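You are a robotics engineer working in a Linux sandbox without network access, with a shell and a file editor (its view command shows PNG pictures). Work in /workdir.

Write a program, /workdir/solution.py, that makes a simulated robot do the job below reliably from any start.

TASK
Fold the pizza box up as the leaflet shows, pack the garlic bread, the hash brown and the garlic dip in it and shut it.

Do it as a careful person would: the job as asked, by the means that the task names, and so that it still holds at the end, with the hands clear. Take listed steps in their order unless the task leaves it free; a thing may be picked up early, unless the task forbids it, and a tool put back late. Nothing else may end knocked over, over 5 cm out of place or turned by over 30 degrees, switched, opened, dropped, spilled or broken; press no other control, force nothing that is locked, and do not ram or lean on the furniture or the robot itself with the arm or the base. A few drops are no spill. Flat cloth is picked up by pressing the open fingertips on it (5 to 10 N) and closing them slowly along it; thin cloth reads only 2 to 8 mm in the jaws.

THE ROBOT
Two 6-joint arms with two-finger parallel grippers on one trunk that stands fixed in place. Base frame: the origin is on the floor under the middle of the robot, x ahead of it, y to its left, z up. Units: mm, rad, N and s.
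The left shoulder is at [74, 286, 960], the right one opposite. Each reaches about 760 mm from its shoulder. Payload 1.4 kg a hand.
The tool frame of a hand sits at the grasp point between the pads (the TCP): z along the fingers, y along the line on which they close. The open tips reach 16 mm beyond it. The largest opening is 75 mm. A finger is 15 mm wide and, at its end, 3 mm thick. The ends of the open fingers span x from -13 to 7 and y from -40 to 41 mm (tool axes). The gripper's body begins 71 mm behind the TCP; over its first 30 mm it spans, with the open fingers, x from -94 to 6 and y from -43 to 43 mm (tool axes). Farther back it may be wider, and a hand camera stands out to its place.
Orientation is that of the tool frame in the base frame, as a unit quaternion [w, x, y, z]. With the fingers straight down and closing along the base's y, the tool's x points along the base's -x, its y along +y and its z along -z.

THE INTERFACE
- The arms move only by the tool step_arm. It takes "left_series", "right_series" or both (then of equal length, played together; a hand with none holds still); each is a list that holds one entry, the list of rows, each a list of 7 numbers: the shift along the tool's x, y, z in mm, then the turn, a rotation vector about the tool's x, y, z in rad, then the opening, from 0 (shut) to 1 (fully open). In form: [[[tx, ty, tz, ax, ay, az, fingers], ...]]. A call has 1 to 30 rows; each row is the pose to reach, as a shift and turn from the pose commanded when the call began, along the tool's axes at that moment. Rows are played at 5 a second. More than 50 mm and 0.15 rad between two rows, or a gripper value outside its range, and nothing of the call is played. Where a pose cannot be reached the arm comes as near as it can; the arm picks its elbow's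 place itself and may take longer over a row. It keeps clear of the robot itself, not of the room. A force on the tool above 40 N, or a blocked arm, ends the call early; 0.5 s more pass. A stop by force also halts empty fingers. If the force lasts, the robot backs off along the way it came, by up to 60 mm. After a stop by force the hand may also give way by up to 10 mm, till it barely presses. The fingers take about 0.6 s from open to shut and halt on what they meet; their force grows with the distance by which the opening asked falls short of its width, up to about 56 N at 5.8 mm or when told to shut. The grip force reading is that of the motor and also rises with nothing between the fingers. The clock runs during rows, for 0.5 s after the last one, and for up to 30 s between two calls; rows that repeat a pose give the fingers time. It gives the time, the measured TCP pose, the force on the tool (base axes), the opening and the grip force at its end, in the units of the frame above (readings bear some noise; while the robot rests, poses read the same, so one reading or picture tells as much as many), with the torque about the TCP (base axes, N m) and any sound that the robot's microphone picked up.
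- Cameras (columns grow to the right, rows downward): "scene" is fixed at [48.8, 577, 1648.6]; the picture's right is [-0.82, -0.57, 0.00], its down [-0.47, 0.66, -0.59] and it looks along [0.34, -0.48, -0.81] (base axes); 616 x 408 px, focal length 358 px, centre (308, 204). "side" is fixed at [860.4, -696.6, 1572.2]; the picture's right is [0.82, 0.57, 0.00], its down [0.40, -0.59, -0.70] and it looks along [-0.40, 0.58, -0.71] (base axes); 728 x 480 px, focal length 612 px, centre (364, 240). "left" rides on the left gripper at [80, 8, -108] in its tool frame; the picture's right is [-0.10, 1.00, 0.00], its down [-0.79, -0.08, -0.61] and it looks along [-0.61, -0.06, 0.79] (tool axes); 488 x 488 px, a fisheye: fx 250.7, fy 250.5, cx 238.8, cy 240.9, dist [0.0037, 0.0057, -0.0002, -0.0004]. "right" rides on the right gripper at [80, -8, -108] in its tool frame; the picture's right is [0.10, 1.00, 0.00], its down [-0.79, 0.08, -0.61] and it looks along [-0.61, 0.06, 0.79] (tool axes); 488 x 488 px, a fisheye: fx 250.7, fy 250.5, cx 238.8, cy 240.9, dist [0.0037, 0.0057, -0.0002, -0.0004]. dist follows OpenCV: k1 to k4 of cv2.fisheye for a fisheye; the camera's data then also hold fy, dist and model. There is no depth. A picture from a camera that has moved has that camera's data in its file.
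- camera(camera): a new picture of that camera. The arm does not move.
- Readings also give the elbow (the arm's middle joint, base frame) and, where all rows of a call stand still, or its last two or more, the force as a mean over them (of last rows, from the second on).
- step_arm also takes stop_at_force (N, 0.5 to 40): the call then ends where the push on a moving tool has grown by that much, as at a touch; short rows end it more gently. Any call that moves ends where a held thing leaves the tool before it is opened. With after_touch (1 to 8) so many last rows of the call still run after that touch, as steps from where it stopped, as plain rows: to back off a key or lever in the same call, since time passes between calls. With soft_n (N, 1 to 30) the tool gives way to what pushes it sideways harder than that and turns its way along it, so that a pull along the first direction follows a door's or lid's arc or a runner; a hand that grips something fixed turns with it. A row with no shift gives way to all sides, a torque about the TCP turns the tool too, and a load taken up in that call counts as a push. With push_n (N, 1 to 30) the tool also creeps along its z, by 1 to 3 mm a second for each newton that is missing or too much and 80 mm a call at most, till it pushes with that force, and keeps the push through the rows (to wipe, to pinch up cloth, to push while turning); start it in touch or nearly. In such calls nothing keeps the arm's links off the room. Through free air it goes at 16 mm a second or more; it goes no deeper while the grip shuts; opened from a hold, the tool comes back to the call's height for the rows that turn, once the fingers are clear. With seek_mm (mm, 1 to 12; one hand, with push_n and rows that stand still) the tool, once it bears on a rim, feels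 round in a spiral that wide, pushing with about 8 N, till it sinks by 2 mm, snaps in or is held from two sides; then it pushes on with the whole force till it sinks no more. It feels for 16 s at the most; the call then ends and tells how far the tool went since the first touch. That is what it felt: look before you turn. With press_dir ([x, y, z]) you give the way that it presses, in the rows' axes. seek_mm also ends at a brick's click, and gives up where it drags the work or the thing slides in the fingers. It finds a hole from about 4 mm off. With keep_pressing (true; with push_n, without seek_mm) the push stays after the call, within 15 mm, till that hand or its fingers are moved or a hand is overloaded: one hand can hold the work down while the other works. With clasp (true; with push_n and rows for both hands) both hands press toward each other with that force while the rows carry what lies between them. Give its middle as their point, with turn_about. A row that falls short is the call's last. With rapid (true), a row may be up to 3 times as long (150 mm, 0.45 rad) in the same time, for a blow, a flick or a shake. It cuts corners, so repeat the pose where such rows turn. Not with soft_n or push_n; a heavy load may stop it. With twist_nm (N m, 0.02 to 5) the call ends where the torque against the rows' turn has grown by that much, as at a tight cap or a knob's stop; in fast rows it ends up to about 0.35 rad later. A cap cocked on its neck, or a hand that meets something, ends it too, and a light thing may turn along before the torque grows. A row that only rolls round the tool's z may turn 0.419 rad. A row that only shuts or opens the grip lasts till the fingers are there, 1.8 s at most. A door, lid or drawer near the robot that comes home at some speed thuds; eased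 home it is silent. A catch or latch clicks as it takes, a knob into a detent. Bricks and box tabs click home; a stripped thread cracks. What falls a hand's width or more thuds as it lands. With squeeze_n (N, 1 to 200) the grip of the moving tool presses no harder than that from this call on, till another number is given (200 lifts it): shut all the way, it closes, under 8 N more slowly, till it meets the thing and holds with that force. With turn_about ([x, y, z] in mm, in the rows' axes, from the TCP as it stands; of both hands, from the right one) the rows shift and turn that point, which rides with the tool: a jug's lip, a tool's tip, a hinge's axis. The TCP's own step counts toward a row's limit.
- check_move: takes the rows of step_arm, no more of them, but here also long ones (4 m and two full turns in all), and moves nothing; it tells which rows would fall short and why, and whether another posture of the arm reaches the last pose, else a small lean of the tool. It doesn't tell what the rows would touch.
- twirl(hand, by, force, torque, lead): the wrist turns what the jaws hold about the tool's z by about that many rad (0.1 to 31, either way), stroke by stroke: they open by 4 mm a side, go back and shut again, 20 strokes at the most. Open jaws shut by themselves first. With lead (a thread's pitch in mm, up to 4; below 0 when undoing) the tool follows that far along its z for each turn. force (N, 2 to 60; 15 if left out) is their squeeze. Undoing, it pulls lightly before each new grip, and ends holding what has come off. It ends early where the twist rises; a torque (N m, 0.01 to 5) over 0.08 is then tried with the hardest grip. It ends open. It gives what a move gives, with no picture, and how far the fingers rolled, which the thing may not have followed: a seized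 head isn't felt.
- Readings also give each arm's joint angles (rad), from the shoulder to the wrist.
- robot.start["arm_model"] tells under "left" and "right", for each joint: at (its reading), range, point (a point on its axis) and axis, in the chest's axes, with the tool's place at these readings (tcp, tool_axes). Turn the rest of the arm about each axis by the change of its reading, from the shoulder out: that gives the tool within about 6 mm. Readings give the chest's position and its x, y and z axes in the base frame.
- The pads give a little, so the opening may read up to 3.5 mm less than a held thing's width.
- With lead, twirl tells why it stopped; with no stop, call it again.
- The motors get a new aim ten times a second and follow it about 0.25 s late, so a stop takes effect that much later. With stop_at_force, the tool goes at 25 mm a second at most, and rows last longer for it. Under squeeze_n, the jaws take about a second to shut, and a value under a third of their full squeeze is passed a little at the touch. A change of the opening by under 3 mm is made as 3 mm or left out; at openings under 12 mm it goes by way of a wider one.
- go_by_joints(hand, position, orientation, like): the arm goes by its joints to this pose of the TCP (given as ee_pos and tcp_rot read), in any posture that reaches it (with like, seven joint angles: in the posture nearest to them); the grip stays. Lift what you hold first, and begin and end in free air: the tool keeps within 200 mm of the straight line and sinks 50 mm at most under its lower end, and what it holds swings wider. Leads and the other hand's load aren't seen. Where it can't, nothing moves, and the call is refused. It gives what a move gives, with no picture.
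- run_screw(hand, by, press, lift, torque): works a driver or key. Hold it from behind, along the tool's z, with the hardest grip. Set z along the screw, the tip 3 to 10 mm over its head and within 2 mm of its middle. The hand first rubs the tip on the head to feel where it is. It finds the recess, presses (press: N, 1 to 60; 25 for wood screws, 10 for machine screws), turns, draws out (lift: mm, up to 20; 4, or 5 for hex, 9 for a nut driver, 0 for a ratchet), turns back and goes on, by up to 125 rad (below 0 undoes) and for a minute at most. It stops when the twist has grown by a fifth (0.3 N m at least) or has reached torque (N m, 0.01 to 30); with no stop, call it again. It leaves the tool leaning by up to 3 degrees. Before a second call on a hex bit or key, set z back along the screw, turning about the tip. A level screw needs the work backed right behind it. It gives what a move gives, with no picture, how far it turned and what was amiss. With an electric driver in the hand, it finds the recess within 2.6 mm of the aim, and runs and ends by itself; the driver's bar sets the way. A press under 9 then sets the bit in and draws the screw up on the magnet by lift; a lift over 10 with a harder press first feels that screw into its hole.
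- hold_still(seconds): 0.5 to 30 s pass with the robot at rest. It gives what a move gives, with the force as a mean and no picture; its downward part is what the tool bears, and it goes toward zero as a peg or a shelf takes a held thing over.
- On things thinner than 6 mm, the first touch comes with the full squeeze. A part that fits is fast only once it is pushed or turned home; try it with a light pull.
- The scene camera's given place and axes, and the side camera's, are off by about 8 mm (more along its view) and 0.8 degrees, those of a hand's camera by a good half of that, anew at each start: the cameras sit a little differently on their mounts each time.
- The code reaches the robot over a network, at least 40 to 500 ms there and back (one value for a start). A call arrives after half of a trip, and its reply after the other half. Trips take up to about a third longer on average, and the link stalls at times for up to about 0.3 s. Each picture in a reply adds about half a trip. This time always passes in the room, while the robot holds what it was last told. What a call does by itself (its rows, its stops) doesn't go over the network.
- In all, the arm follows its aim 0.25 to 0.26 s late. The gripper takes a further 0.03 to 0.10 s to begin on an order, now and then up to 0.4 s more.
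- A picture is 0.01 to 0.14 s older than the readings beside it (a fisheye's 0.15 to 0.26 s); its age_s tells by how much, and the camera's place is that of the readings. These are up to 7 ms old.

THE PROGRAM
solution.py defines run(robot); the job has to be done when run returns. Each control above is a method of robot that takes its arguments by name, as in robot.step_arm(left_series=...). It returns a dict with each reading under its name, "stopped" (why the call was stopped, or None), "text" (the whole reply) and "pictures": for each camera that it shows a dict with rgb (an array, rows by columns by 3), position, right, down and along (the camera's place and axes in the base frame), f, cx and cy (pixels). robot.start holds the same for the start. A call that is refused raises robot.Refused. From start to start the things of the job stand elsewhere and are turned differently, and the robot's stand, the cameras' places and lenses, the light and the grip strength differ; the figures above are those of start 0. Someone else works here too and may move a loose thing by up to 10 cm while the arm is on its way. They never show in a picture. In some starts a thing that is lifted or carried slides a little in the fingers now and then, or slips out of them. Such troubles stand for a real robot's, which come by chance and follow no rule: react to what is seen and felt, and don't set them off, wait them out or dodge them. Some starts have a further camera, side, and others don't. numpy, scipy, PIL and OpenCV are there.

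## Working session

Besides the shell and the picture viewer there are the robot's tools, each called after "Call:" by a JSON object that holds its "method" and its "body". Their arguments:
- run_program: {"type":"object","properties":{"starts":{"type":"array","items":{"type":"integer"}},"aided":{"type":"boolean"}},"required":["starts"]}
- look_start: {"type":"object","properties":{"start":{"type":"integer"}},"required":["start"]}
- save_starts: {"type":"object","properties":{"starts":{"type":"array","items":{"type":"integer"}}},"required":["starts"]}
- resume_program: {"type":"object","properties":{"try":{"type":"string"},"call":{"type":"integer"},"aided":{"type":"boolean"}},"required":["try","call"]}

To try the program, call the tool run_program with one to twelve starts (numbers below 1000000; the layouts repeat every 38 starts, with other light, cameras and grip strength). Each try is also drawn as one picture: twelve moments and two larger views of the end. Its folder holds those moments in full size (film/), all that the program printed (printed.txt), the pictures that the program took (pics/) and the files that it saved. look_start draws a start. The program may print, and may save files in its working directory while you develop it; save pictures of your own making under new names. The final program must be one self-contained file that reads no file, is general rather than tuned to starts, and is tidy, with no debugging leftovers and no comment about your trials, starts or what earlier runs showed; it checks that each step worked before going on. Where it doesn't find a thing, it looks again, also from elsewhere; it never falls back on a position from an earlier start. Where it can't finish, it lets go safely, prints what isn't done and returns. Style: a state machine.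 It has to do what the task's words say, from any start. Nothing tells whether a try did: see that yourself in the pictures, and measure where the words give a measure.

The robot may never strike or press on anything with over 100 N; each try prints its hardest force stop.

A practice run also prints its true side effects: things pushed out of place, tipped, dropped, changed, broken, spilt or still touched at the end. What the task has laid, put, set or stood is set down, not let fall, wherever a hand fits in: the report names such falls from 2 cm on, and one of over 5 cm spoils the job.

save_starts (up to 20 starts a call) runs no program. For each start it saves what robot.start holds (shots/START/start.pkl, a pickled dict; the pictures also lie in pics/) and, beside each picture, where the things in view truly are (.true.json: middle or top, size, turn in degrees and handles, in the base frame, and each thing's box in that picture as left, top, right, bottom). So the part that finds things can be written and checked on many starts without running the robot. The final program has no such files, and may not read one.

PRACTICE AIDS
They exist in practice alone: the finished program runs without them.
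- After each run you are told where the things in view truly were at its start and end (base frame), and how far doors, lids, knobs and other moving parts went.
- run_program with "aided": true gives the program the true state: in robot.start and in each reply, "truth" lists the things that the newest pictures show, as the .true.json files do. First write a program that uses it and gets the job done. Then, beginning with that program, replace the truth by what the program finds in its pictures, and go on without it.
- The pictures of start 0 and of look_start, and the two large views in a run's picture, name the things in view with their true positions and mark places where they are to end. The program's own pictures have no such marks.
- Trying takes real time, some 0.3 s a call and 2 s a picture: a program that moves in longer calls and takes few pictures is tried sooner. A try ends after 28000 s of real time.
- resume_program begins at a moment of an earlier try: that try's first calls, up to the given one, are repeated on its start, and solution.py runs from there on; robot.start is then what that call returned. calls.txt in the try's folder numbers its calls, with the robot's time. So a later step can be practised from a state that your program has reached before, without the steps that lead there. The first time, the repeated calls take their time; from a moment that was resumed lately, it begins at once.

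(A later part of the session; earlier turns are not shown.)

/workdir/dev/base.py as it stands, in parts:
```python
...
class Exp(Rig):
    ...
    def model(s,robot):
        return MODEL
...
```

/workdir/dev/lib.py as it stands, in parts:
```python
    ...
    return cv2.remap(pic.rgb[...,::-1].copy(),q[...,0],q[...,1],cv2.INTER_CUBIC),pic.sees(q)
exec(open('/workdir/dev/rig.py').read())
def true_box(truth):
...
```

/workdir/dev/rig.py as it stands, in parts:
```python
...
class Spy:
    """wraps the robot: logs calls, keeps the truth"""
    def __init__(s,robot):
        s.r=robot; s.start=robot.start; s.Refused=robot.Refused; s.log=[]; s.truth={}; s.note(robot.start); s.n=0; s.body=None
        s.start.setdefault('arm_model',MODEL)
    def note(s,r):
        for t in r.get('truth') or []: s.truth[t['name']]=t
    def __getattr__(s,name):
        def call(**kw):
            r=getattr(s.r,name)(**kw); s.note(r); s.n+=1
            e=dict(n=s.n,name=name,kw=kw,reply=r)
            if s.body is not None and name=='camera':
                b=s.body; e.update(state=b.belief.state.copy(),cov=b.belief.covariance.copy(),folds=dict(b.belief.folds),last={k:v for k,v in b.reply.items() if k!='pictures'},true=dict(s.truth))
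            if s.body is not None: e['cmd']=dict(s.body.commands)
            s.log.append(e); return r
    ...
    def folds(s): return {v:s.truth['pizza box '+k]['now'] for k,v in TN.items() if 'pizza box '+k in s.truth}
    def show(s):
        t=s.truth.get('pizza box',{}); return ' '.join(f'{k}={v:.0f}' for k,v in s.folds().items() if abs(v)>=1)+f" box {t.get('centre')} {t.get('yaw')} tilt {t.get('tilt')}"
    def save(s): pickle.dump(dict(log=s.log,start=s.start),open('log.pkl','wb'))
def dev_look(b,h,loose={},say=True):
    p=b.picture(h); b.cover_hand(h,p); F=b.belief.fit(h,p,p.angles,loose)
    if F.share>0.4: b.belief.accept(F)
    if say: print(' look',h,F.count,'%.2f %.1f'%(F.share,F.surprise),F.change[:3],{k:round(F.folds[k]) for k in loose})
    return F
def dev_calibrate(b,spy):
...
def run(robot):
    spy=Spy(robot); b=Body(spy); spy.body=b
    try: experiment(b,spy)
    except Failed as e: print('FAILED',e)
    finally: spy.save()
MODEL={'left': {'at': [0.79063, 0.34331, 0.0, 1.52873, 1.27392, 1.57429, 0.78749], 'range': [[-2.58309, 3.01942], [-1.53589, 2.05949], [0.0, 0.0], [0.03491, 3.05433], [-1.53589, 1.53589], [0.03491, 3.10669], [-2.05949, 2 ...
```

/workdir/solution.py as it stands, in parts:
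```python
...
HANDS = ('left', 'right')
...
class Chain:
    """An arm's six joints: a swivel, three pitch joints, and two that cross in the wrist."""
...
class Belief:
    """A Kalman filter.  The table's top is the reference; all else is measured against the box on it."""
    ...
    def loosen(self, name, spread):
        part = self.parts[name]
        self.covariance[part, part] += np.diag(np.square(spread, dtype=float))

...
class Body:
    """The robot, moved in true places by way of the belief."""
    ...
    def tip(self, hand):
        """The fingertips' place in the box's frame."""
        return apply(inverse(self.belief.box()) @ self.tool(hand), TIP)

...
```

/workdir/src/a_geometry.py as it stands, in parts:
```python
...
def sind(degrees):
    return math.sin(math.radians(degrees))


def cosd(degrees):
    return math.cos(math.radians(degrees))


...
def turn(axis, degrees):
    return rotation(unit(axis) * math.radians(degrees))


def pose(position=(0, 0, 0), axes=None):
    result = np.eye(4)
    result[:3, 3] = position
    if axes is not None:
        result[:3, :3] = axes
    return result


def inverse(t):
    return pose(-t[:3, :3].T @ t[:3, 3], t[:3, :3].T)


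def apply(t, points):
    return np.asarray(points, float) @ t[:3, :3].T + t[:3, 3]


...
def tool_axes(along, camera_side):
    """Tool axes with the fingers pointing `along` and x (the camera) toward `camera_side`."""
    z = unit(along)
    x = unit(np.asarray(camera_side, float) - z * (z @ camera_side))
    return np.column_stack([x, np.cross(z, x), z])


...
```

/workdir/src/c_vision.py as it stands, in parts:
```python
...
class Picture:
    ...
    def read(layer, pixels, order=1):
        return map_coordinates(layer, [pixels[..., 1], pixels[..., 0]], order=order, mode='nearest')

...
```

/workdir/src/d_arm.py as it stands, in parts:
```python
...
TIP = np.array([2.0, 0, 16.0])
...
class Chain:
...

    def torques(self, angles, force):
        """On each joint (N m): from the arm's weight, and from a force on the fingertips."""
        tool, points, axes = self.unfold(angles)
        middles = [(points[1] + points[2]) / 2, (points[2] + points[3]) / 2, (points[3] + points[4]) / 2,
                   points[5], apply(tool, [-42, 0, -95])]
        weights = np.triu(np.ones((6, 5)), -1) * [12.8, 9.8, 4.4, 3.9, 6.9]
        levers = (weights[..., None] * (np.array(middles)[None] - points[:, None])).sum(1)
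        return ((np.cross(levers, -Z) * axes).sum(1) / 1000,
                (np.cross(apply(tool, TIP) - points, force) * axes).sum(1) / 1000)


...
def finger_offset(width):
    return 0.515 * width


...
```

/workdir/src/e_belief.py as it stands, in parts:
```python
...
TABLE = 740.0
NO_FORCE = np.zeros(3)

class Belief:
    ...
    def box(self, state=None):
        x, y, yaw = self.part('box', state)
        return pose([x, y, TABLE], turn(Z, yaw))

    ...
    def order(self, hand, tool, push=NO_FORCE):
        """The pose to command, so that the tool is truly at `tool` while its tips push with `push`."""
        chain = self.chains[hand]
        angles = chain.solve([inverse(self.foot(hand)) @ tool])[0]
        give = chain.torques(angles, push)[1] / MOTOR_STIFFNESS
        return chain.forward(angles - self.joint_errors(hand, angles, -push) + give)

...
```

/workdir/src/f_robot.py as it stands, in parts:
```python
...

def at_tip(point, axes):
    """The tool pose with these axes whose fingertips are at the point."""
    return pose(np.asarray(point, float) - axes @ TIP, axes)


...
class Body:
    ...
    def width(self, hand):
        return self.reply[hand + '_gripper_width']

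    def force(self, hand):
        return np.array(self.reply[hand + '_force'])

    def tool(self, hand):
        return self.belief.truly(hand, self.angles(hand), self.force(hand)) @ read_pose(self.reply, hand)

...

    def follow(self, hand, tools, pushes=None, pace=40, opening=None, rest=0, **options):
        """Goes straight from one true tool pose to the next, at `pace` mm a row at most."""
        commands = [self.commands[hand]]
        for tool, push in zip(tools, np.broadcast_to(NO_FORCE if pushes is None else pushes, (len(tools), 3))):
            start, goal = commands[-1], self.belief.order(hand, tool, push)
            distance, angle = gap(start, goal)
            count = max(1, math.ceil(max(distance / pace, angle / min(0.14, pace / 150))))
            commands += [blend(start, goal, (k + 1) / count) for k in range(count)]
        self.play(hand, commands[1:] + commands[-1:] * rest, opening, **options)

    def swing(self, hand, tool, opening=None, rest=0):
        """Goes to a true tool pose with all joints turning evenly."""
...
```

Call:
{"method": "run_program", "body": {"starts": [23], "aided": true}}

```text
start 23: the program ran to its end; ended at 70 s after 37 calls; force stops 0; side effects: order box is still touched; picture: runs/012_start23/film.png
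truly, at the start (base frame, mm): pizza box middle [319.0, 46.0, 741.0], turned 13.0 degrees; garlic bread middle [369.0, -448.0, 760.0], turned -178.0 degrees; pizza box inside top [319.0, 48.0, 743.0], turned 13.0 degrees; hash brown middle [382.0, -358.0, 759.0], turned 172.0 degrees; garlic dip middle [364.0, -275.0, 764.0], turned -170.0 degrees; order board middle [372.0, -363.0, 745.0], turned 178.0 degrees; pizza box left side middle [197.0, 17.0, 741.0], turned to 0.0 degrees (shut 90.0, open 0.0); pizza box front wall middle [349.0, -81.0, 741.0], turned to -0.0 degrees (shut 90.0, open 0.0); pizza box left front ear middle [228.0, -112.0, 741.0], turned to -0.0 degrees (shut 90.0, open 0.0); pizza box wall top middle [356.0, -108.0, 741.0], turned to 0.0 degrees (shut 90.0, open 0.0); pizza box inner wall middle [362.0, -134.0, 741.0], turned to 0.0 degrees (shut 90.0, open 0.0); pizza box back wall middle [290.0, 173.0, 741.0], turned to 0.0 degrees (shut 90.0, open 0.0); pizza box left back ear middle [168.0, 144.0, 741.0], turned to 0.0 degrees (shut 90.0, open 0.0); pizza box right side middle [442.0, 75.0, 741.0], turned to 0.0 degrees (shut 90.0, open 0.0); pizza box right front ear middle [472.0, -54.0, 741.0], turned to 0.0 degrees (shut 90.0, open 0.0); pizza box right back ear middle [412.0, 201.0, 741.0], turned to 0.0 degrees (shut 90.0, open 0.0)
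truly, at the end (base frame, mm): pizza box middle [304.0, 35.0, 741.0], turned 22.0 degrees; garlic bread middle [369.0, -448.0, 760.0], turned -178.0 degrees; pizza box inside top [303.0, 37.0, 743.0], turned 22.0 degrees; hash brown middle [382.0, -358.0, 759.0], turned 172.0 degrees; garlic dip middle [364.0, -275.0, 764.0], turned -170.0 degrees; pizza box front wall middle [353.0, -86.0, 742.0], turned to 0.1 degrees (shut 90.0, open 0.0); pizza box right side middle [420.0, 82.0, 742.0], turned to 0.3 degrees (shut 90.0, open 0.0); pizza box wall top middle [363.0, -112.0, 742.0], turned to -0.0 degrees (shut 90.0, open 0.0); pizza box right back ear middle [371.0, 203.0, 742.0], turned to 0.2 degrees (shut 90.0, open 0.0); pizza box inner wall middle [373.0, -136.0, 742.0], turned to -0.0 degrees (shut 90.0, open 0.0); pizza box right front ear middle [470.0, -41.0, 742.0], turned to 0.1 degrees (shut 90.0, open 0.0); pizza box left front ear middle [237.0, -135.0, 742.0], turned to 0.1 degrees (shut 90.0, open 0.0); pizza box left side middle [187.0, -12.0, 742.0], turned to 0.2 degrees (shut 90.0, open 0.0); pizza box back wall middle [255.0, 156.0, 742.0], turned to 0.0 degrees (shut 90.0, open 0.0); pizza box right lid wing middle [314.0, 319.0, 742.0], turned to 0.1 degrees (shut 90.0, open 0.0); pizza box left back ear middle [139.0, 109.0, 742.0], turned to 0.2 degrees (shut 90.0, open 0.0)
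truly, parts that move: pizza box left side turns from 90 (shut) to 0 (open) degrees: 0 at the start, 0 to 0.2 on the way, 0.2 at the end; pizza box front wall turns from 90 (shut) to 0 (open) degrees: -0 at the start, -0 to 0.1 on the way, 0.1 at the end; pizza box left front ear turns from 90 (shut) to 0 (open) degrees: -0 at the start, -0 to 0.1 on the way, 0.1 at the end; pizza box wall top turns from 90 (shut) to 0 (open) degrees: 0 at the start, 0 to 0 on the way, -0 at the end; pizza box inner wall turns from 90 (shut) to 0 (open) degrees: 0 at the start, 0 to 0 on the way, -0 at the end; pizza box back wall turns from 90 (shut) to 0 (open) degrees: 0 at the start, 0 to 0.1 on the way, 0 at the end; pizza box left back ear turns from 90 (shut) to 0 (open) degrees: 0 at the start, 0 to 0.2 on the way, 0.2 at the end; pizza box right side turns from 90 (shut) to 0 (open) degrees: 0 at the start, 0 to 4.3 on the way, 0.3 at the end
box [319.2  46.2  13.4]  box [319.0, 46.0, 741.0] 13.0 tilt 0
pin [ 14.9 -61.9   3.2] [-1.4 -1.6 31.5]
 look left 80 0.75 1.3 [ 1.  -0.9  1.3] {}
above [155.1  69.5  16.7] [-1.2  1.5  0.6]  box [319.0, 46.0, 741.0] 13.0 tilt 0
touch [156.3  68.    1.3] [ 0.7 -1.1  3. ]  box [319.0, 46.0, 741.0] 13.0 tilt 0
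push [140.6  73.3   1.5] [11.7  3.   2.2]  box [312.0, 41.0, 741.0] 17.0 tilt 0
lift5 [122.2  82.3   5.1] [ 5.8  3.  -2.5] side+=4 box [304.0, 35.0, 741.0] 22.0 tilt 0
lift10 [89.1 87.2 16.8] [ 1.  -0.3 -0.1]  box [304.0, 35.0, 741.0] 22.0 tilt 0
lift15 [87.1 87.2 21.1] [ 0.5 -0.7  0.2]  box [304.0, 35.0, 741.0] 22.0 tilt 0
lift25 [87.2 87.1 28.5] [0.1 0.2 0.2]  box [304.0, 35.0, 741.0] 22.0 tilt 0
lift35 [88.1 85.  34.2] [ 0.7 -0.4 -0.8]  box [304.0, 35.0, 741.0] 22.0 tilt 0
lift50 [92.4 80.5 41.1] [ 2.1 -0.4  0.2]  box [304.0, 35.0, 741.0] 22.0 tilt 0
lift65 [96.1 77.7 47.1] [ 1.3  0.1 -1. ]  box [304.0, 35.0, 741.0] 22.0 tilt 0
off [145.7  70.1  42.3] [-1.6  0.6  0.2]  box [304.0, 35.0, 741.0] 22.0 tilt 0
```

```bash
cd /workdir; python3 - <<'E'
s=open('src/d_arm.py').read()
s=s.replace('''    def torques(self, angles, force):
        """On each joint (N m): from the arm's weight, and from a force on the fingertips."""''','''    def torques(self, angles, load):
        """On each joint (N m): from the arm's weight, and from a load (force, moment round the TCP)."""''')
s=s.replace("(np.cross(apply(tool, TIP) - points, force) * axes).sum(1) / 1000)","((np.cross(tool[:3, 3] - points, load[:3]) / 1000 + load[3:]) * axes).sum(1))")
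open('src/d_arm.py','w').write(s)
s=open('src/e_belief.py').read()
s=s.replace("NO_FORCE = np.zeros(3)","NO_LOAD = np.zeros(6)").replace("NO_FORCE","NO_LOAD").replace("angles, force","angles, load").replace("while its tips push with `push`","while it exerts the load `push`")
open('src/e_belief.py','w').write(s)
s=open('src/f_robot.py').read()
s=s.replace('''    def force(self, hand):
        return np.array(self.reply[hand + '_force'])
''','''    def load(self, hand):
        return np.r_[self.reply[hand + '_force'], self.reply[hand + '_moment']]
''').replace("self.force(hand)","self.load(hand)")
s=s.replace('''def at_tip(point, axes):
    """The tool pose with these axes whose fingertips are at the point."""
    return pose(np.asarray(point, float) - axes @ TIP, axes)
''','''def at_tip(point, axes, tip=TIP):
    """The tool pose with these axes whose fingertip is at the point."""
    return pose(np.asarray(point, float) - axes @ tip, axes)
''')
s=s.replace('''    def follow(self, hand, tools, pushes=None, pace=40, opening=None, rest=0, **options):
        """Goes straight from one true tool pose to the next, at `pace` mm a row at most."""
        commands = [self.commands[hand]]
        for tool, push in zip(tools, np.broadcast_to(NO_FORCE if pushes is None else pushes, (len(tools), 3))):
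            start, goal = commands[-1], self.belief.order(hand, tool, push)''','''    def follow(self, hand, tools, pushes=(0, 0, 0), tip=TIP, pace=40, opening=None, rest=0, **options):
        """Goes straight from one true tool pose to the next, at `pace` mm a row at most.

        The joints are soft, so the commands lead by as much as makes `tip` exert the `pushes`.
        """
        commands = [self.commands[hand]]
        for tool, push in zip(tools, np.broadcast_to(pushes, (len(tools), 3))):
            load = np.r_[push, np.cross(tool[:3, :3] @ tip, push) / 1000]
            start, goal = commands[-1], self.belief.order(hand, tool, load)''')
open('src/f_robot.py','w').write(s)
E
cat > dev/e9.py <<'E'
def experiment(b,spy):
    dev_calibrate(b,spy); B=b.belief.box(); U,V=B[:3,0],B[:3,1]
    h='left'; v=0; d=12; w=66
    R=tool_axes(-Z,V); s=np.sign(R[:,1]@U)   # finger s is the outer one
    def A(w): return TIP+[0,-s*finger_offset(w),0]
    def T(phi,w,z=3,u=101.5-d): return at_tip(apply(B,(u,v,z)),turn(V,-phi)@R,A(w))
    def say(t):
        L=inverse(B)@b.tool(h); ww=b.width(h)
        print(t,'A',apply(L,A(ww)),'B',apply(L,TIP+[0,s*finger_offset(ww),0]),'w',ww,b.reply[h+'_gripper_force'],b.load(h)[:3],spy.show())
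    b.swing(h,T(-2.5,w,60),opening=w); b.follow(h,[T(-2.5,w,12)],rest=1); dev_look(b,h); B=b.belief.box()
    b.follow(h,[T(-2.5,w)],-4*Z,pace=4,rest=1); say('touch')
    b.follow(h,[T(-3.2,w)],-24*Z,A(w),pace=5,rest=1); say('press')
    b.follow(h,[T(-3.2,59)],-24*Z,A(59),opening=0,rest=6,squeeze_n=14); say('squeeze')
    for phi in (5,15,25,35,45):
        ww=b.width(h); b.follow(h,[T(phi,ww)],-22*Z,A(ww),pace=8,rest=1); say(f'roll{phi}')
    b.follow(h,[T(45,75)],-15*Z,A(75),opening=75,rest=3); say('open')
    b.follow(h,[T(p,75) for p in (35,25,15,5)],-15*Z,A(75),pace=12,rest=2); say('back')
    b.reply=b.robot.hold_still(seconds=5); say('5s')
    b.robot.camera(camera='side')
E
dev/mk dev/e9.py
```

```text
(no output)
```

Call:
{"method": "run_program", "body": {"starts": [23], "aided": true}}

```text
start 23: the program ran to its end; ended at 67 s after 35 calls; force stops 0; side effects: order box is still touched; picture: runs/013_start23/film.png
truly, at the start (base frame, mm): pizza box middle [319.0, 46.0, 741.0], turned 13.0 degrees; garlic bread middle [369.0, -448.0, 760.0], turned -178.0 degrees; pizza box inside top [319.0, 48.0, 743.0], turned 13.0 degrees; hash brown middle [382.0, -358.0, 759.0], turned 172.0 degrees; garlic dip middle [364.0, -275.0, 764.0], turned -170.0 degrees; order board middle [372.0, -363.0, 745.0], turned 178.0 degrees; pizza box left side middle [197.0, 17.0, 741.0], turned to 0.0 degrees (shut 90.0, open 0.0); pizza box front wall middle [349.0, -81.0, 741.0], turned to -0.0 degrees (shut 90.0, open 0.0); pizza box left front ear middle [228.0, -112.0, 741.0], turned to -0.0 degrees (shut 90.0, open 0.0); pizza box wall top middle [356.0, -108.0, 741.0], turned to 0.0 degrees (shut 90.0, open 0.0); pizza box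 inner wall middle [362.0, -134.0, 741.0], turned to 0.0 degrees (shut 90.0, open 0.0); pizza box back wall middle [290.0, 173.0, 741.0], turned to 0.0 degrees (shut 90.0, open 0.0); pizza box left back ear middle [168.0, 144.0, 741.0], turned to 0.0 degrees (shut 90.0, open 0.0); pizza box right side middle [442.0, 75.0, 741.0], turned to 0.0 degrees (shut 90.0, open 0.0); pizza box right front ear middle [472.0, -54.0, 741.0], turned to 0.0 degrees (shut 90.0, open 0.0); pizza box right back ear middle [412.0, 201.0, 741.0], turned to 0.0 degrees (shut 90.0, open 0.0)
truly, at the end (base frame, mm): pizza box middle [321.0, 45.0, 741.0], turned 13.0 degrees; garlic bread middle [369.0, -448.0, 760.0], turned -178.0 degrees; pizza box inside top [320.0, 47.0, 743.0], turned 13.0 degrees; hash brown middle [382.0, -358.0, 759.0], turned 172.0 degrees; garlic dip middle [364.0, -275.0, 764.0], turned -170.0 degrees; pizza box right side middle [442.0, 73.0, 749.0], turned to 17.0 degrees (shut 90.0, open 0.0); pizza box right front ear middle [471.0, -56.0, 749.0], turned to 0.0 degrees (shut 90.0, open 0.0); pizza box right back ear middle [413.0, 200.0, 748.0], turned to 0.0 degrees (shut 90.0, open 0.0); pizza box front wall middle [349.0, -82.0, 742.0], turned to 0.2 degrees (shut 90.0, open 0.0); pizza box back wall middle [292.0, 173.0, 741.0], turned to 0.1 degrees (shut 90.0, open 0.0); pizza box wall top middle [356.0, -109.0, 742.0], turned to -0.0 degrees (shut 90.0, open 0.0); pizza box inner wall middle [362.0, -135.0, 742.0], turned to -0.0 degrees (shut 90.0, open 0.0); pizza box leaflet middle [687.0, 23.0, 873.0], turned -84.0 degrees; pizza box left side middle [198.0, 18.0, 742.0], turned to 0.0 degrees (shut 90.0, open 0.0); pizza box right lid wing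 middle [376.0, 324.0, 741.0], turned to 0.0 degrees (shut 90.0, open 0.0); order board middle [372.0, -363.0, 745.0], turned 178.0 degrees
truly, parts that move: pizza box left side turns from 90 (shut) to 0 (open) degrees: 0 at the start, 0 to 0 on the way, 0 at the end; pizza box front wall turns from 90 (shut) to 0 (open) degrees: -0 at the start, -0 to 0.2 on the way, 0.2 at the end; pizza box left front ear turns from 90 (shut) to 0 (open) degrees: -0 at the start, -0 to 0.2 on the way, 0.2 at the end; pizza box wall top turns from 90 (shut) to 0 (open) degrees: 0 at the start, 0 to 0 on the way, -0 at the end; pizza box inner wall turns from 90 (shut) to 0 (open) degrees: 0 at the start, 0 to 0 on the way, -0 at the end; pizza box back wall turns from 90 (shut) to 0 (open) degrees: 0 at the start, 0 to 0.2 on the way, 0.1 at the end; pizza box left back ear turns from 90 (shut) to 0 (open) degrees: 0 at the start, 0 to 0.5 on the way, 0.5 at the end; pizza box right side turns from 90 (shut) to 0 (open) degrees: 0 at the start, 0 to 33.8 on the way, 17 at the end
box [319.1  46.2  13.5]  box [319.0, 46.0, 741.0] 13.0 tilt 0
 look left 79 0.61 1.6 [-0.5 -1.8  0.7] {}
touch A [90.7 -0.8  3.7] B [158.6  -0.6   0.8] w 66.0 0.1 [-0.6  0.9  4.2]  box [319.0, 46.0, 741.0] 13.0 tilt 0
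press A [90.   0.3  3.8] B [157.5   0.7   0.7] w 65.6 0.0 [-5.1  0.6 27.4]  box [320.0, 46.0, 741.0] 13.0 tilt 0
squeeze A [91.8 -0.9  3.6] B [151.5  -0.7   0.8] w 58.0 9.8 [-0.1 -0.3 27.1]  box [321.0, 46.0, 741.0] 13.0 tilt 0
roll5 A [91.4 -2.6  4. ] B [150.5  -2.7   9.2] w 57.6 8.7 [ 1.6  0.4 25.3] side+=9 box [321.0, 46.0, 741.0] 13.0 tilt 0
roll15 A [91.6 -3.1  3.8] B [148.1  -3.1  19. ] w 56.8 10.9 [ 2.  -0.1 24.6] side+=22 box [321.0, 46.0, 741.0] 13.0 tilt 0
roll25 A [92.1 -2.2  4.5] B [143.5  -2.3  28.8] w 55.2 10.1 [ 0.4  0.7 25.4] side+=34 box [321.0, 46.0, 741.0] 13.0 tilt 0
roll35 A [96.2 -3.3  6. ] B [132.3  -3.1  31.3] w 42.8 0.0 [ 1.6  1.  18.9] side+=17 box [319.0, 45.0, 741.0] 13.0 tilt 0
roll45 A [98.1 -4.6  8. ] B [104.6  -4.5  14. ] w 8.6 0.2 [ 0.8 -0.2 18.4] side+=17 box [320.0, 46.0, 741.0] 13.0 tilt 0
open A [97.3 -4.4  6.7] B [149.5  -3.5  61.7] w 73.6 0.1 [ 2.3  0.4 15.9] side+=17 box [321.0, 45.0, 741.0] 13.0 tilt 0
back A [96.7 -3.3  3.6] B [173.3  -3.6  12.1] w 74.8 0.0 [-0.5  0.1 14.6] side+=17 box [321.0, 45.0, 741.0] 13.0 tilt 0
5s A [96.6 -2.9  3.6] B [173.2  -3.2  12.1] w 74.8 0.1 [-0.8  0.5 15.5] side+=17 box [321.0, 45.0, 741.0] 13.0 tilt 0
```

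```bash
cd /workdir
cat > dev/e10.py <<'E'
def experiment(b,spy):
    dev_calibrate(b,spy); B=b.belief.box(); U,V=B[:3,0],B[:3,1]
    h='left'; v=0; d=15
    R=tool_axes(-Z,V); s=np.sign(R[:,1]@U)   # finger s is the outer one
    def A(w): return TIP+[0,-s*finger_offset(w),0]
    def T(phi,w,z=3,u=101.5-d): return at_tip(apply(B,(u,v,z)),turn(V,-phi)@R,A(w))
    def say(t):
        L=inverse(B)@b.tool(h); ww=b.width(h)
        print(t,'A',apply(L,A(ww))[[0,2]],'B',apply(L,TIP+[0,s*finger_offset(ww),0])[[0,2]],'w',ww,b.reply[h+'_gripper_force'],b.load(h)[:3],spy.show())
    b.swing(h,T(-2.5,68,60),opening=68); b.follow(h,[T(-2.5,68,12)],rest=1); dev_look(b,h); B=b.belief.box()
    for k,end in enumerate((32,40,17,17,17,30)):
        th=spy.folds()['side+']; reach=d+48.2*cosd(th)+1.5; w=min(75,reach+5); phi=-3 if k==0 else 0
        b.follow(h,[T(phi,w,8)],opening=w,rest=1)
        b.follow(h,[T(phi,w)],-4*Z,pace=4)
        b.follow(h,[T(phi,w)],-26*Z,A(w),pace=8)
        b.follow(h,[T(phi,reach-3)],-26*Z,A(reach-3),opening=0,rest=4,squeeze_n=20); say('squeeze')
        w0=b.width(h); hh=48.2*sind(th); Ts=[]
        for p in np.linspace(phi,end,5)[1:]:
            t=p+math.degrees(math.asin(min(1,(hh+d*sind(p))/48.2))); Ts.append(T(p,w0+(d*cosd(p)+48.2*cosd(t-p))-(d+48.2*cosd(th))))
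        b.follow(h,Ts,-24*Z,A(w0),pace=40,rest=0 if k<2 else 5); say(f'roll{end}')
        ww=b.width(h); w2=min(75,ww+20)
        b.follow(h,[T(end,w2)],-8*Z,A(w2),opening=w2,rest=1)
        b.follow(h,[T(end/2,75,8),T(0,75,8)],opening=75,rest=1); say('back'); dev_look(b,h,{'side+':30},False) if 0 else None
    b.reply=b.robot.hold_still(seconds=20); say('20s')
    b.robot.camera(camera='side')
E
dev/mk dev/e10.py
```

```text
(no output)
```

Call:
{"method": "run_program", "body": {"starts": [23], "aided": true}}

```text
start 23: the program ran to its end; ended at 130 s after 67 calls; force stops 0; side effects: none; picture: runs/014_start23/film.png
truly, at the start (base frame, mm): pizza box middle [319.0, 46.0, 741.0], turned 13.0 degrees; garlic bread middle [369.0, -448.0, 760.0], turned -178.0 degrees; pizza box inside top [319.0, 48.0, 743.0], turned 13.0 degrees; hash brown middle [382.0, -358.0, 759.0], turned 172.0 degrees; garlic dip middle [364.0, -275.0, 764.0], turned -170.0 degrees; order board middle [372.0, -363.0, 745.0], turned 178.0 degrees; pizza box left side middle [197.0, 17.0, 741.0], turned to 0.0 degrees (shut 90.0, open 0.0); pizza box front wall middle [349.0, -81.0, 741.0], turned to -0.0 degrees (shut 90.0, open 0.0); pizza box left front ear middle [228.0, -112.0, 741.0], turned to -0.0 degrees (shut 90.0, open 0.0); pizza box wall top middle [356.0, -108.0, 741.0], turned to 0.0 degrees (shut 90.0, open 0.0); pizza box inner wall middle [362.0, -134.0, 741.0], turned to 0.0 degrees (shut 90.0, open 0.0); pizza box back wall middle [290.0, 173.0, 741.0], turned to 0.0 degrees (shut 90.0, open 0.0); pizza box left back ear middle [168.0, 144.0, 741.0], turned to 0.0 degrees (shut 90.0, open 0.0); pizza box right side middle [442.0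, 75.0, 741.0], turned to 0.0 degrees (shut 90.0, open 0.0); pizza box right front ear middle [472.0, -54.0, 741.0], turned to 0.0 degrees (shut 90.0, open 0.0); pizza box right back ear middle [412.0, 201.0, 741.0], turned to 0.0 degrees (shut 90.0, open 0.0)
truly, at the end (base frame, mm): pizza box middle [308.0, 36.0, 741.0], turned 14.0 degrees; garlic bread middle [369.0, -448.0, 760.0], turned -178.0 degrees; pizza box inside top [308.0, 38.0, 743.0], turned 14.0 degrees; hash brown middle [382.0, -358.0, 759.0], turned 172.0 degrees; garlic dip middle [364.0, -275.0, 764.0], turned -170.0 degrees; pizza box right side middle [427.0, 66.0, 753.0], turned to 28.7 degrees (shut 90.0, open 0.0); pizza box right back ear middle [395.0, 192.0, 753.0], turned to 0.1 degrees (shut 90.0, open 0.0); pizza box right front ear middle [459.0, -62.0, 753.0], turned to 0.1 degrees (shut 90.0, open 0.0); pizza box back wall middle [276.0, 163.0, 742.0], turned to 0.1 degrees (shut 90.0, open 0.0); pizza box front wall middle [340.0, -91.0, 742.0], turned to 0.5 degrees (shut 90.0, open 0.0); pizza box wall top middle [347.0, -117.0, 742.0], turned to -0.0 degrees (shut 90.0, open 0.0); pizza box inner wall middle [353.0, -143.0, 742.0], turned to -0.0 degrees (shut 90.0, open 0.0); pizza box leaflet middle [687.0, 23.0, 873.0], turned -84.0 degrees; pizza box right lid wing middle [357.0, 316.0, 742.0], turned to 0.0 degrees (shut 90.0, open 0.0); pizza box left side middle [186.0, 5.0, 742.0], turned to 0.0 degrees (shut 90.0, open 0.0); order board middle [372.0, -363.0, 745.0], turned 178.0 degrees
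truly, parts that move: pizza box left side turns from 90 (shut) to 0 (open) degrees: 0 at the start, 0 to 0 on the way, 0 at the end; pizza box front wall turns from 90 (shut) to 0 (open) degrees: -0 at the start, -0 to 0.5 on the way, 0.5 at the end; pizza box left front ear turns from 90 (shut) to 0 (open) degrees: -0 at the start, -0 to 0.2 on the way, 0.2 at the end; pizza box wall top turns from 90 (shut) to 0 (open) degrees: 0 at the start, 0 to 0 on the way, -0 at the end; pizza box inner wall turns from 90 (shut) to 0 (open) degrees: 0 at the start, 0 to 0 on the way, -0 at the end; pizza box back wall turns from 90 (shut) to 0 (open) degrees: 0 at the start, 0 to 0.2 on the way, 0.1 at the end; pizza box left back ear turns from 90 (shut) to 0 (open) degrees: 0 at the start, 0 to 0.1 on the way, 0.1 at the end; pizza box right side turns from 90 (shut) to 0 (open) degrees: 0 at the start, 0 to 58.8 on the way, 28.7 at the end
box [319.   46.1  13.6]  box [319.0, 46.0, 741.0] 13.0 tilt 0
 look left 89 0.79 1.0 [-0.6 -1.  -0.1] {}
squeeze A [86.9  4.1] B [150.3   1.4] w 61.6 20.4 [-1.7  1.7 29.2]  box [322.0, 46.0, 741.0] 13.0 tilt 0
roll32 A [96.1  5.8] B [129.1  26.1] w 37.6 0.0 [ 0.1 -0.5 21.7] side+=17 box [318.0, 45.0, 741.0] 13.0 tilt 0
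back A [85.8  8.6] B [163.    8.7] w 75.0 0.1 [-1.3  1.2 -0.1] side+=17 box [316.0, 44.0, 741.0] 13.0 tilt 0
squeeze A [85.7  3.8] B [142.9   3.1] w 55.6 17.1 [-1.7  1.6 28.9] side+=17 box [316.0, 44.0, 741.0] 13.0 tilt 0
roll40 A [91.8  6.4] B [126.3  35.5] w 43.8 6.1 [ 3.6  2.2 21.9] side+=59 box [311.0, 43.0, 741.0] 13.0 tilt 0
back A [85.5  9. ] B [162.5   8.9] w 74.8 0.0 [-1.3  0.6  0.3] side+=28 box [310.0, 43.0, 741.0] 13.0 tilt 0
squeeze A [92.9  4. ] B [134.3   3.7] w 40.2 19.0 [-0.3 -0.2 29.3] side+=31 box [311.0, 42.0, 741.0] 13.0 tilt 0
roll17 A [92.   4.2] B [130.3  16.9] w 39.2 19.7 [ 1.5  1.1 25.7] side+=50 box [311.0, 42.0, 741.0] 13.0 tilt 0
back A [84.2  8.8] B [161.4   8.8] w 75.0 0.1 [-1.4  1.   0. ] side+=29 box [306.0, 41.0, 741.0] 12.0 tilt 0
squeeze A [89.   3.9] B [132.2   3.1] w 42.0 18.6 [-1.9 -0.8 28.8] side+=25 box [308.0, 40.0, 741.0] 13.0 tilt 0
roll17 A [89.3  4.4] B [129.8  17.1] w 41.2 20.4 [ 0.4  0.7 28. ] side+=43 box [308.0, 40.0, 741.0] 13.0 tilt 0
back A [86.7  9.6] B [164.    9.6] w 75.0 0.0 [-0.6  0.9  0.1] side+=28 box [306.0, 39.0, 741.0] 13.0 tilt 0
squeeze A [88.3  4. ] B [132.8   3.3] w 43.2 14.8 [-3.3  1.5 26.8] side+=18 box [308.0, 38.0, 742.0] 13.0 tilt 0
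roll17 A [88.9  4. ] B [131.3  17.6] w 43.2 20.4 [ 1.3  1.4 25.1] side+=36 box [308.0, 38.0, 741.0] 13.0 tilt 0
back A [85.1  9.6] B [162.3   9.9] w 75.0 0.1 [-1.1  0.8  0.5] side+=27 box [306.0, 37.0, 741.0] 13.0 tilt 0
squeeze A [88.8  3.9] B [133.3   3.2] w 43.2 20.6 [-2.1 -0.5 29.1] side+=18 box [308.0, 36.0, 742.0] 14.0 tilt 0
roll30 A [88.3  5.3] B [125.9  28.1] w 42.8 17.3 [ 0.7  1.3 27.6] side+=50 box [308.0, 36.0, 741.0] 14.0 tilt 0
back A [86.3  9. ] B [163.5   8.9] w 75.0 0.1 [-1.9  0.6  0.4] side+=29 box [308.0, 36.0, 741.0] 14.0 tilt 0
20s A [86.9  8.6] B [164.2   8.6] w 75.0 0.0 [-0.7 -0.4 -0.3] side+=29 box [308.0, 36.0, 741.0] 14.0 tilt 0
```

```bash
cd /workdir; head -5 runs/014_start23/calls.txt; tail -3 runs/014_start23/calls.txt; python3 - <<'E'
s=open('/workdir/dev/rig.py').read()
s=s.replace("""            r=getattr(s.r,name)(**kw); s.note(r); s.n+=1
""","""            if s.body is not None: s.snaps[s.n]=s.snap()
            r=getattr(s.r,name)(**kw); s.note(r); s.n+=1
""")
s=s.replace("s.n=0; s.body=None\n        s.start.setdefault('arm_model',MODEL)\n","""s.n=0; s.body=None; s.snaps={}
    def snap(s):
        d={k:v for k,v in vars(s.body).items() if k not in('robot','belief','chains','reply')}
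        return pickle.dumps(dict(body=d,belief={k:v for k,v in vars(s.body.belief).items() if k!='chains'},reply={k:v for k,v in s.body.reply.items() if k not in('pictures','truth')},truth=s.truth,model=s.model))
""")
s=s.replace("def save(s): pickle.dump(dict(log=s.log,start=s.start),open('log.pkl','wb'))","def save(s): s.snaps[s.n]=s.snap(); pickle.dump(dict(log=s.log,start=s.start,snaps=s.snaps,model=s.model),open('log.pkl','wb'))")
s=s.replace("""    spy=Spy(robot); b=Body(spy); spy.body=b
""","""    spy=Spy(robot)
    if 'RESUME' in globals():
        import base64,zlib
        d=pickle.loads(zlib.decompress(base64.b64decode(RESUME[1]))); spy.n=RESUME[0]; spy.truth={**d['truth'],**spy.truth}; spy.model=d['model']
        b=Body.__new__(Body); vars(b).update(d['body']); b.robot=spy; b.reply=d['reply']
        b.chains={h:Chain(spy.model[h],np.array([0,0,960.])) for h in HANDS}; b.belief=Belief(b.chains); vars(b.belief).update(d['belief'])
    else: b=Body(spy); spy.model=robot.start['arm_model']
    spy.body=b
""")
open('/workdir/dev/rig.py','w').write(s)
E
cat > dev/mk <<'E'
#!/bin/bash
# dev/mk exp.py [run call]
cat /workdir/src/*.py /workdir/dev/rig.py "$1" > /workdir/solution.py
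if [ -n "$2" ]; then python3 - "$2" "$3" >> /workdir/solution.py <<'P'
import sys,pickle,base64,zlib,glob
D=pickle.load(open(glob.glob(f'/workdir/runs/{sys.argv[1]}*/log.pkl')[0],'rb')); n=int(sys.argv[2])
print('RESUME=',(n,base64.b64encode(zlib.compress(D['snaps'][n]))))
P
fi
E
cat > dev/e11.py <<'E'
def experiment(b,spy):
    dev_calibrate(b,spy); B=b.belief.box(); U,V=B[:3,0],B[:3,1]
    h='left'; v=0; d=15
    R=tool_axes(-Z,V); s=np.sign(R[:,1]@U)   # finger s is the outer one
    def A(w): return TIP+[0,-s*finger_offset(w),0]
    def T(phi,w,z=3,u=101.5-d): return at_tip(apply(B,(u,v,z)),turn(V,-phi)@R,A(w))
    b.swing(h,T(-2.5,68,60),opening=68); b.follow(h,[T(-2.5,68,12)],rest=1); dev_look(b,h); B=b.belief.box()
    for k,end in enumerate((22,42)):
        th=spy.folds()['side+']; reach=d+48.2*cosd(th)+1.5; w=min(75,reach+5); phi=-3 if k==0 else 0
        b.follow(h,[T(phi,w,8)],opening=w,rest=1)
        b.follow(h,[T(phi,w)],-4*Z,pace=4)
        b.follow(h,[T(phi,w)],-26*Z,A(w),pace=8)
        b.follow(h,[T(phi,reach-3)],-26*Z,A(reach-3),opening=0,rest=4,squeeze_n=16)
        w0=b.width(h); hh=48.2*sind(th); Ts=[]
        for p in np.linspace(phi,end,5)[1:]:
            t=p+math.degrees(math.asin(min(1,(hh+d*sind(p))/48.2))); Ts.append(T(p,w0+(d*cosd(p)+48.2*cosd(t-p))-(d+48.2*cosd(th))))
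        b.follow(h,Ts,-24*Z,A(w0),pace=40); print(end,spy.show())
        ww=b.width(h); w2=min(75,ww+20)
        b.follow(h,[T(end,w2)],-18*Z,A(w2),opening=w2,rest=1)
        b.follow(h,[T(end/2,75,8),T(0,75,8)],opening=75,rest=1); print('back',spy.show())
    b.follow(h,[T(0,75,90)],rest=1); b.belief.folds['side+']=spy.folds()['side+']; b.belief.loosen('box',[6,6,2]); dev_look(b,h,{'side+':5}); B=b.belief.box(); U,V=B[:3,0],B[:3,1]
    def T(p,R): return at_tip(apply(B,p),R)
    Rr=tool_axes(-Z+0.6*V+0.3*U,-U)
    b.follow('left',[T((175,30,90),R)],opening=0)
    b.swing('right',T((-10,-30,60),Rr),opening=0); b.follow('right',[T((-10,-30,8),Rr)]); b.follow('right',[T((-10,-30,3),Rr)],-32*Z,pace=5,rest=2)
    print('pinned',spy.n); v=20
    def face(a,off): return np.array([101.5,v,1.5])+40*np.array([cosd(a),0,sind(a)])+off*np.array([sind(a),0,-cosd(a)])
    def say(t):
        a=spy.folds()['side+']; F=b.load('left')[:3]@B[:3,:3]; r=b.tip('left')-[101.5,0,1.5]
        print(t,'%.0f'%a,'tip',r[[0,2]],'F',F[[0,2]],'M %.2f'%(-(r[0]*F[2]-r[2]*F[0])/1000),spy.truth['pizza box']['centre'][:2])
    for top in (70,90,90,120,150,172):
        now=spy.folds()['side+']; now0=now
        b.follow('left',[T(face(now,25),R),T(face(now,8),R)],pace=10)
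        for a in np.linspace(now,top,3)[1:]:
            xs=np.linspace(now,a,6)[1:]; b.follow('left',[T(face(x,3.5),R) for x in xs],[min(8,(x-now0)*.2)*(-sind(x)*U+cosd(x)*Z) for x in xs],pace=8,rest=1); say(f' bend{a:.0f}'); now=a
        if top==90 and now0>40: b.reply=b.robot.hold_still(seconds=25); say(' held')
        b.follow('left',[T(face(x,10),R) for x in np.linspace(top,top*0.35,8)],pace=15,rest=2); say('off')
    b.robot.camera(camera='side')
E
dev/mk dev/e11.py
```

```text
1 2.3 s step_arm
2 2.5 s camera
3 3.0 s camera
4 6.1 s step_arm
5 6.3 s camera
65 108.6 s step_arm
66 129.3 s hold_still
67 129.4 s camera
```

Call:
{"method": "run_program", "body": {"starts": [23], "aided": true}}

```text
start 23: the program ran to its end; ended at 77 s after 43 calls; force stops 1, the hardest at 41 N; side effects: order box is still touched; picture: runs/015_start23/film.png
truly, at the start (base frame, mm): pizza box middle [319.0, 46.0, 741.0], turned 13.0 degrees; garlic bread middle [369.0, -448.0, 760.0], turned -178.0 degrees; pizza box inside top [319.0, 48.0, 743.0], turned 13.0 degrees; hash brown middle [382.0, -358.0, 759.0], turned 172.0 degrees; garlic dip middle [364.0, -275.0, 764.0], turned -170.0 degrees; order board middle [372.0, -363.0, 745.0], turned 178.0 degrees; pizza box left side middle [197.0, 17.0, 741.0], turned to 0.0 degrees (shut 90.0, open 0.0); pizza box front wall middle [349.0, -81.0, 741.0], turned to -0.0 degrees (shut 90.0, open 0.0); pizza box left front ear middle [228.0, -112.0, 741.0], turned to -0.0 degrees (shut 90.0, open 0.0); pizza box wall top middle [356.0, -108.0, 741.0], turned to 0.0 degrees (shut 90.0, open 0.0); pizza box inner wall middle [362.0, -134.0, 741.0], turned to 0.0 degrees (shut 90.0, open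 0.0); pizza box back wall middle [290.0, 173.0, 741.0], turned to 0.0 degrees (shut 90.0, open 0.0); pizza box left back ear middle [168.0, 144.0, 741.0], turned to 0.0 degrees (shut 90.0, open 0.0); pizza box right side middle [442.0, 75.0, 741.0], turned to 0.0 degrees (shut 90.0, open 0.0); pizza box right front ear middle [472.0, -54.0, 741.0], turned to 0.0 degrees (shut 90.0, open 0.0); pizza box right back ear middle [412.0, 201.0, 741.0], turned to 0.0 degrees (shut 90.0, open 0.0)
truly, at the end (base frame, mm): pizza box middle [320.0, 46.0, 741.0], turned 13.0 degrees; garlic bread middle [369.0, -448.0, 760.0], turned -178.0 degrees; pizza box inside top [320.0, 48.0, 743.0], turned 13.0 degrees; hash brown middle [382.0, -358.0, 759.0], turned 172.0 degrees; garlic dip middle [364.0, -275.0, 764.0], turned -170.0 degrees; pizza box front wall middle [351.0, -81.0, 742.0], turned to 0.2 degrees (shut 90.0, open 0.0); pizza box right side middle [440.0, 75.0, 753.0], turned to 28.6 degrees (shut 90.0, open 0.0); pizza box left side middle [198.0, 17.0, 742.0], turned to 0.1 degrees (shut 90.0, open 0.0); pizza box wall top middle [357.0, -107.0, 742.0], turned to -0.0 degrees (shut 90.0, open 0.0); pizza box left front ear middle [229.0, -111.0, 742.0], turned to 0.0 degrees (shut 90.0, open 0.0); pizza box inner wall middle [363.0, -134.0, 742.0], turned to -0.0 degrees (shut 90.0, open 0.0); pizza box right back ear middle [410.0, 201.0, 753.0], turned to 0.1 degrees (shut 90.0, open 0.0); pizza box right front ear middle [470.0, -54.0, 753.0], turned to 0.1 degrees (shut 90.0, open 0.0); pizza box back wall middle [290.0, 174.0, 742.0], turned to 0.0 degrees (shut 90.0, open 0.0); pizza box left back ear middle [168.0, 144.0, 742.0], turned to 0.1 degrees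 (shut 90.0, open 0.0); pizza box leaflet middle [687.0, 23.0, 873.0], turned -84.0 degrees
truly, parts that move: pizza box left side turns from 90 (shut) to 0 (open) degrees: 0 at the start, 0 to 0.1 on the way, 0.1 at the end; pizza box front wall turns from 90 (shut) to 0 (open) degrees: -0 at the start, -0 to 0.2 on the way, 0.2 at the end; pizza box left front ear turns from 90 (shut) to 0 (open) degrees: -0 at the start, -0 to -0 on the way, 0 at the end; pizza box wall top turns from 90 (shut) to 0 (open) degrees: 0 at the start, 0 to 0 on the way, -0 at the end; pizza box inner wall turns from 90 (shut) to 0 (open) degrees: 0 at the start, 0 to 0 on the way, -0 at the end; pizza box back wall turns from 90 (shut) to 0 (open) degrees: 0 at the start, 0 to 0.1 on the way, 0 at the end; pizza box left back ear turns from 90 (shut) to 0 (open) degrees: 0 at the start, 0 to 0.1 on the way, 0.1 at the end; pizza box right side turns from 90 (shut) to 0 (open) degrees: 0 at the start, 0 to 64.3 on the way, 28.6 at the end
box [319.3  46.1  13.5]  box [319.0, 46.0, 741.0] 13.0 tilt 0
 look left 69 0.63 1.5 [-0.2 -1.7  1. ] {}
22 side+=32 box [322.0, 46.0, 741.0] 13.0 tilt 0
back side+=10 box [322.0, 46.0, 741.0] 13.0 tilt 0
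42 side+=64 box [322.0, 46.0, 741.0] 13.0 tilt 0
back side+=29 box [320.0, 45.0, 741.0] 13.0 tilt 0
 look left 135 0.63 0.6 [-0.4 -0.  -0.4] {'side+': 27}
FAILED the right arm stopped: stopped in row 19 (right hand): the force on the tool passed its limit at 41 N (the readings are from after the stop); the commanded pose is now the measured one
```

```bash
cd /workdir; tail -6 runs/015_start23/calls.txt; python3 - <<'E'
s=open('/workdir/dev/e11.py').read()
i=s.index("    def T(p,R): return")
s="def experiment(b,spy):\n    B=b.belief.box(); U,V=B[:3,0],B[:3,1]; R=tool_axes(-Z,V)\n"+s[i:].replace("-32*Z","-25*Z")
open('/workdir/dev/e12.py','w').write(s)
E
dev/mk dev/e12.py 015 39
```

```text
38 65.6 s step_arm
39 65.8 s camera
40 67.5 s step_arm
41 71.2 s step_arm
42 72.3 s step_arm
43 77.0 s step_arm
```

Call:
{"method": "resume_program", "body": {"try": "015_start23", "call": 39, "aided": true}}

```text
start 23: the program ran to its end; ended at 93 s after 11 calls; force stops 0; side effects: order box is still touched; order box right side is still touched; picture: runs/016_start23/film.png
truly, at the start (base frame, mm): pizza box middle [319.0, 46.0, 741.0], turned 13.0 degrees; garlic bread middle [369.0, -448.0, 760.0], turned -178.0 degrees; pizza box inside top [319.0, 48.0, 743.0], turned 13.0 degrees; hash brown middle [382.0, -358.0, 759.0], turned 172.0 degrees; garlic dip middle [364.0, -275.0, 764.0], turned -170.0 degrees; order board middle [372.0, -363.0, 745.0], turned 178.0 degrees; pizza box left side middle [197.0, 17.0, 741.0], turned to 0.0 degrees (shut 90.0, open 0.0); pizza box front wall middle [349.0, -81.0, 741.0], turned to -0.0 degrees (shut 90.0, open 0.0); pizza box left front ear middle [228.0, -112.0, 741.0], turned to -0.0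 degrees (shut 90.0, open 0.0); pizza box wall top middle [356.0, -108.0, 741.0], turned to 0.0 degrees (shut 90.0, open 0.0); pizza box inner wall middle [362.0, -134.0, 741.0], turned to 0.0 degrees (shut 90.0, open 0.0); pizza box back wall middle [290.0, 173.0, 741.0], turned to 0.0 degrees (shut 90.0, open 0.0); pizza box left back ear middle [168.0, 144.0, 741.0], turned to 0.0 degrees (shut 90.0, open 0.0); pizza box right side middle [442.0, 75.0, 741.0], turned to 0.0 degrees (shut 90.0, open 0.0); pizza box right front ear middle [472.0, -54.0, 741.0], turned to 0.0 degrees (shut 90.0, open 0.0); pizza box right back ear middle [412.0, 201.0, 741.0], turned to 0.0 degrees (shut 90.0, open 0.0)
truly, at the end (base frame, mm): pizza box middle [320.0, 46.0, 741.0], turned 13.0 degrees; garlic bread middle [369.0, -448.0, 760.0], turned -178.0 degrees; pizza box inside top [320.0, 47.0, 743.0], turned 13.0 degrees; hash brown middle [382.0, -358.0, 759.0], turned 172.0 degrees; garlic dip middle [364.0, -275.0, 764.0], turned -170.0 degrees; pizza box right side middle [412.0, 68.0, 765.0], turned to 106.2 degrees (shut 90.0, open 0.0); pizza box front wall middle [350.0, -82.0, 742.0], turned to 0.1 degrees (shut 90.0, open 0.0); pizza box right back ear middle [382.0, 194.0, 764.0], turned to 0.1 degrees (shut 90.0, open 0.0); pizza box wall top middle [357.0, -108.0, 742.0], turned to -0.0 degrees (shut 90.0, open 0.0); pizza box left side middle [198.0, 17.0, 741.0], turned to 0.1 degrees (shut 90.0, open 0.0); pizza box right front ear middle [443.0, -61.0, 765.0], turned to 0.1 degrees (shut 90.0, open 0.0); pizza box inner wall middle [363.0, -134.0, 742.0], turned to -0.0 degrees (shut 90.0, open 0.0); pizza box left front ear middle [229.0, -112.0, 742.0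], turned to 0.0 degrees (shut 90.0, open 0.0); pizza box back wall middle [290.0, 173.0, 741.0], turned to 0.0 degrees (shut 90.0, open 0.0); pizza box left back ear middle [168.0, 143.0, 742.0], turned to 0.1 degrees (shut 90.0, open 0.0); pizza box right lid wing middle [373.0, 325.0, 742.0], turned to 0.0 degrees (shut 90.0, open 0.0)
truly, parts that move: pizza box left side turns from 90 (shut) to 0 (open) degrees: 0 at the start, 0 to 0.1 on the way, 0.1 at the end; pizza box front wall turns from 90 (shut) to 0 (open) degrees: -0 at the start, -0 to 0.2 on the way, 0.1 at the end; pizza box left front ear turns from 90 (shut) to 0 (open) degrees: -0 at the start, -0 to -0 on the way, 0 at the end; pizza box wall top turns from 90 (shut) to 0 (open) degrees: 0 at the start, 0 to 0 on the way, -0 at the end; pizza box inner wall turns from 90 (shut) to 0 (open) degrees: 0 at the start, 0 to 0 on the way, -0 at the end; pizza box back wall turns from 90 (shut) to 0 (open) degrees: 0 at the start, 0 to 0.1 on the way, 0 at the end; pizza box left back ear turns from 90 (shut) to 0 (open) degrees: 0 at the start, 0 to 0.1 on the way, 0.1 at the end; pizza box right side turns from 90 (shut) to 0 (open) degrees: 0 at the start, 0 to 106.2 on the way, 106.2 at the end
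pinned 43
 bend49 59 tip [30.9 28.1] F [ 5.3 -1.5] M 0.20 [320.0, 46.0]
 bend70 94 tip [ 2.5 35.7] F [ 6.  -2.5] M 0.22 [320.0, 46.0]
off 25 tip [47.1 10.2] F [0.4 1.1] M -0.05 [320.0, 46.0]
 bend57 84 tip [ 9.8 34.2] F [ 2.3 -2.6] M 0.10 [320.0, 46.0]
FAILED the left arm stopped: left hand out of reach, approached as far as the arm can: row 6 (row 6: the arm would meet the other arm; short by 3.0 mm and 0.0 rad)
```

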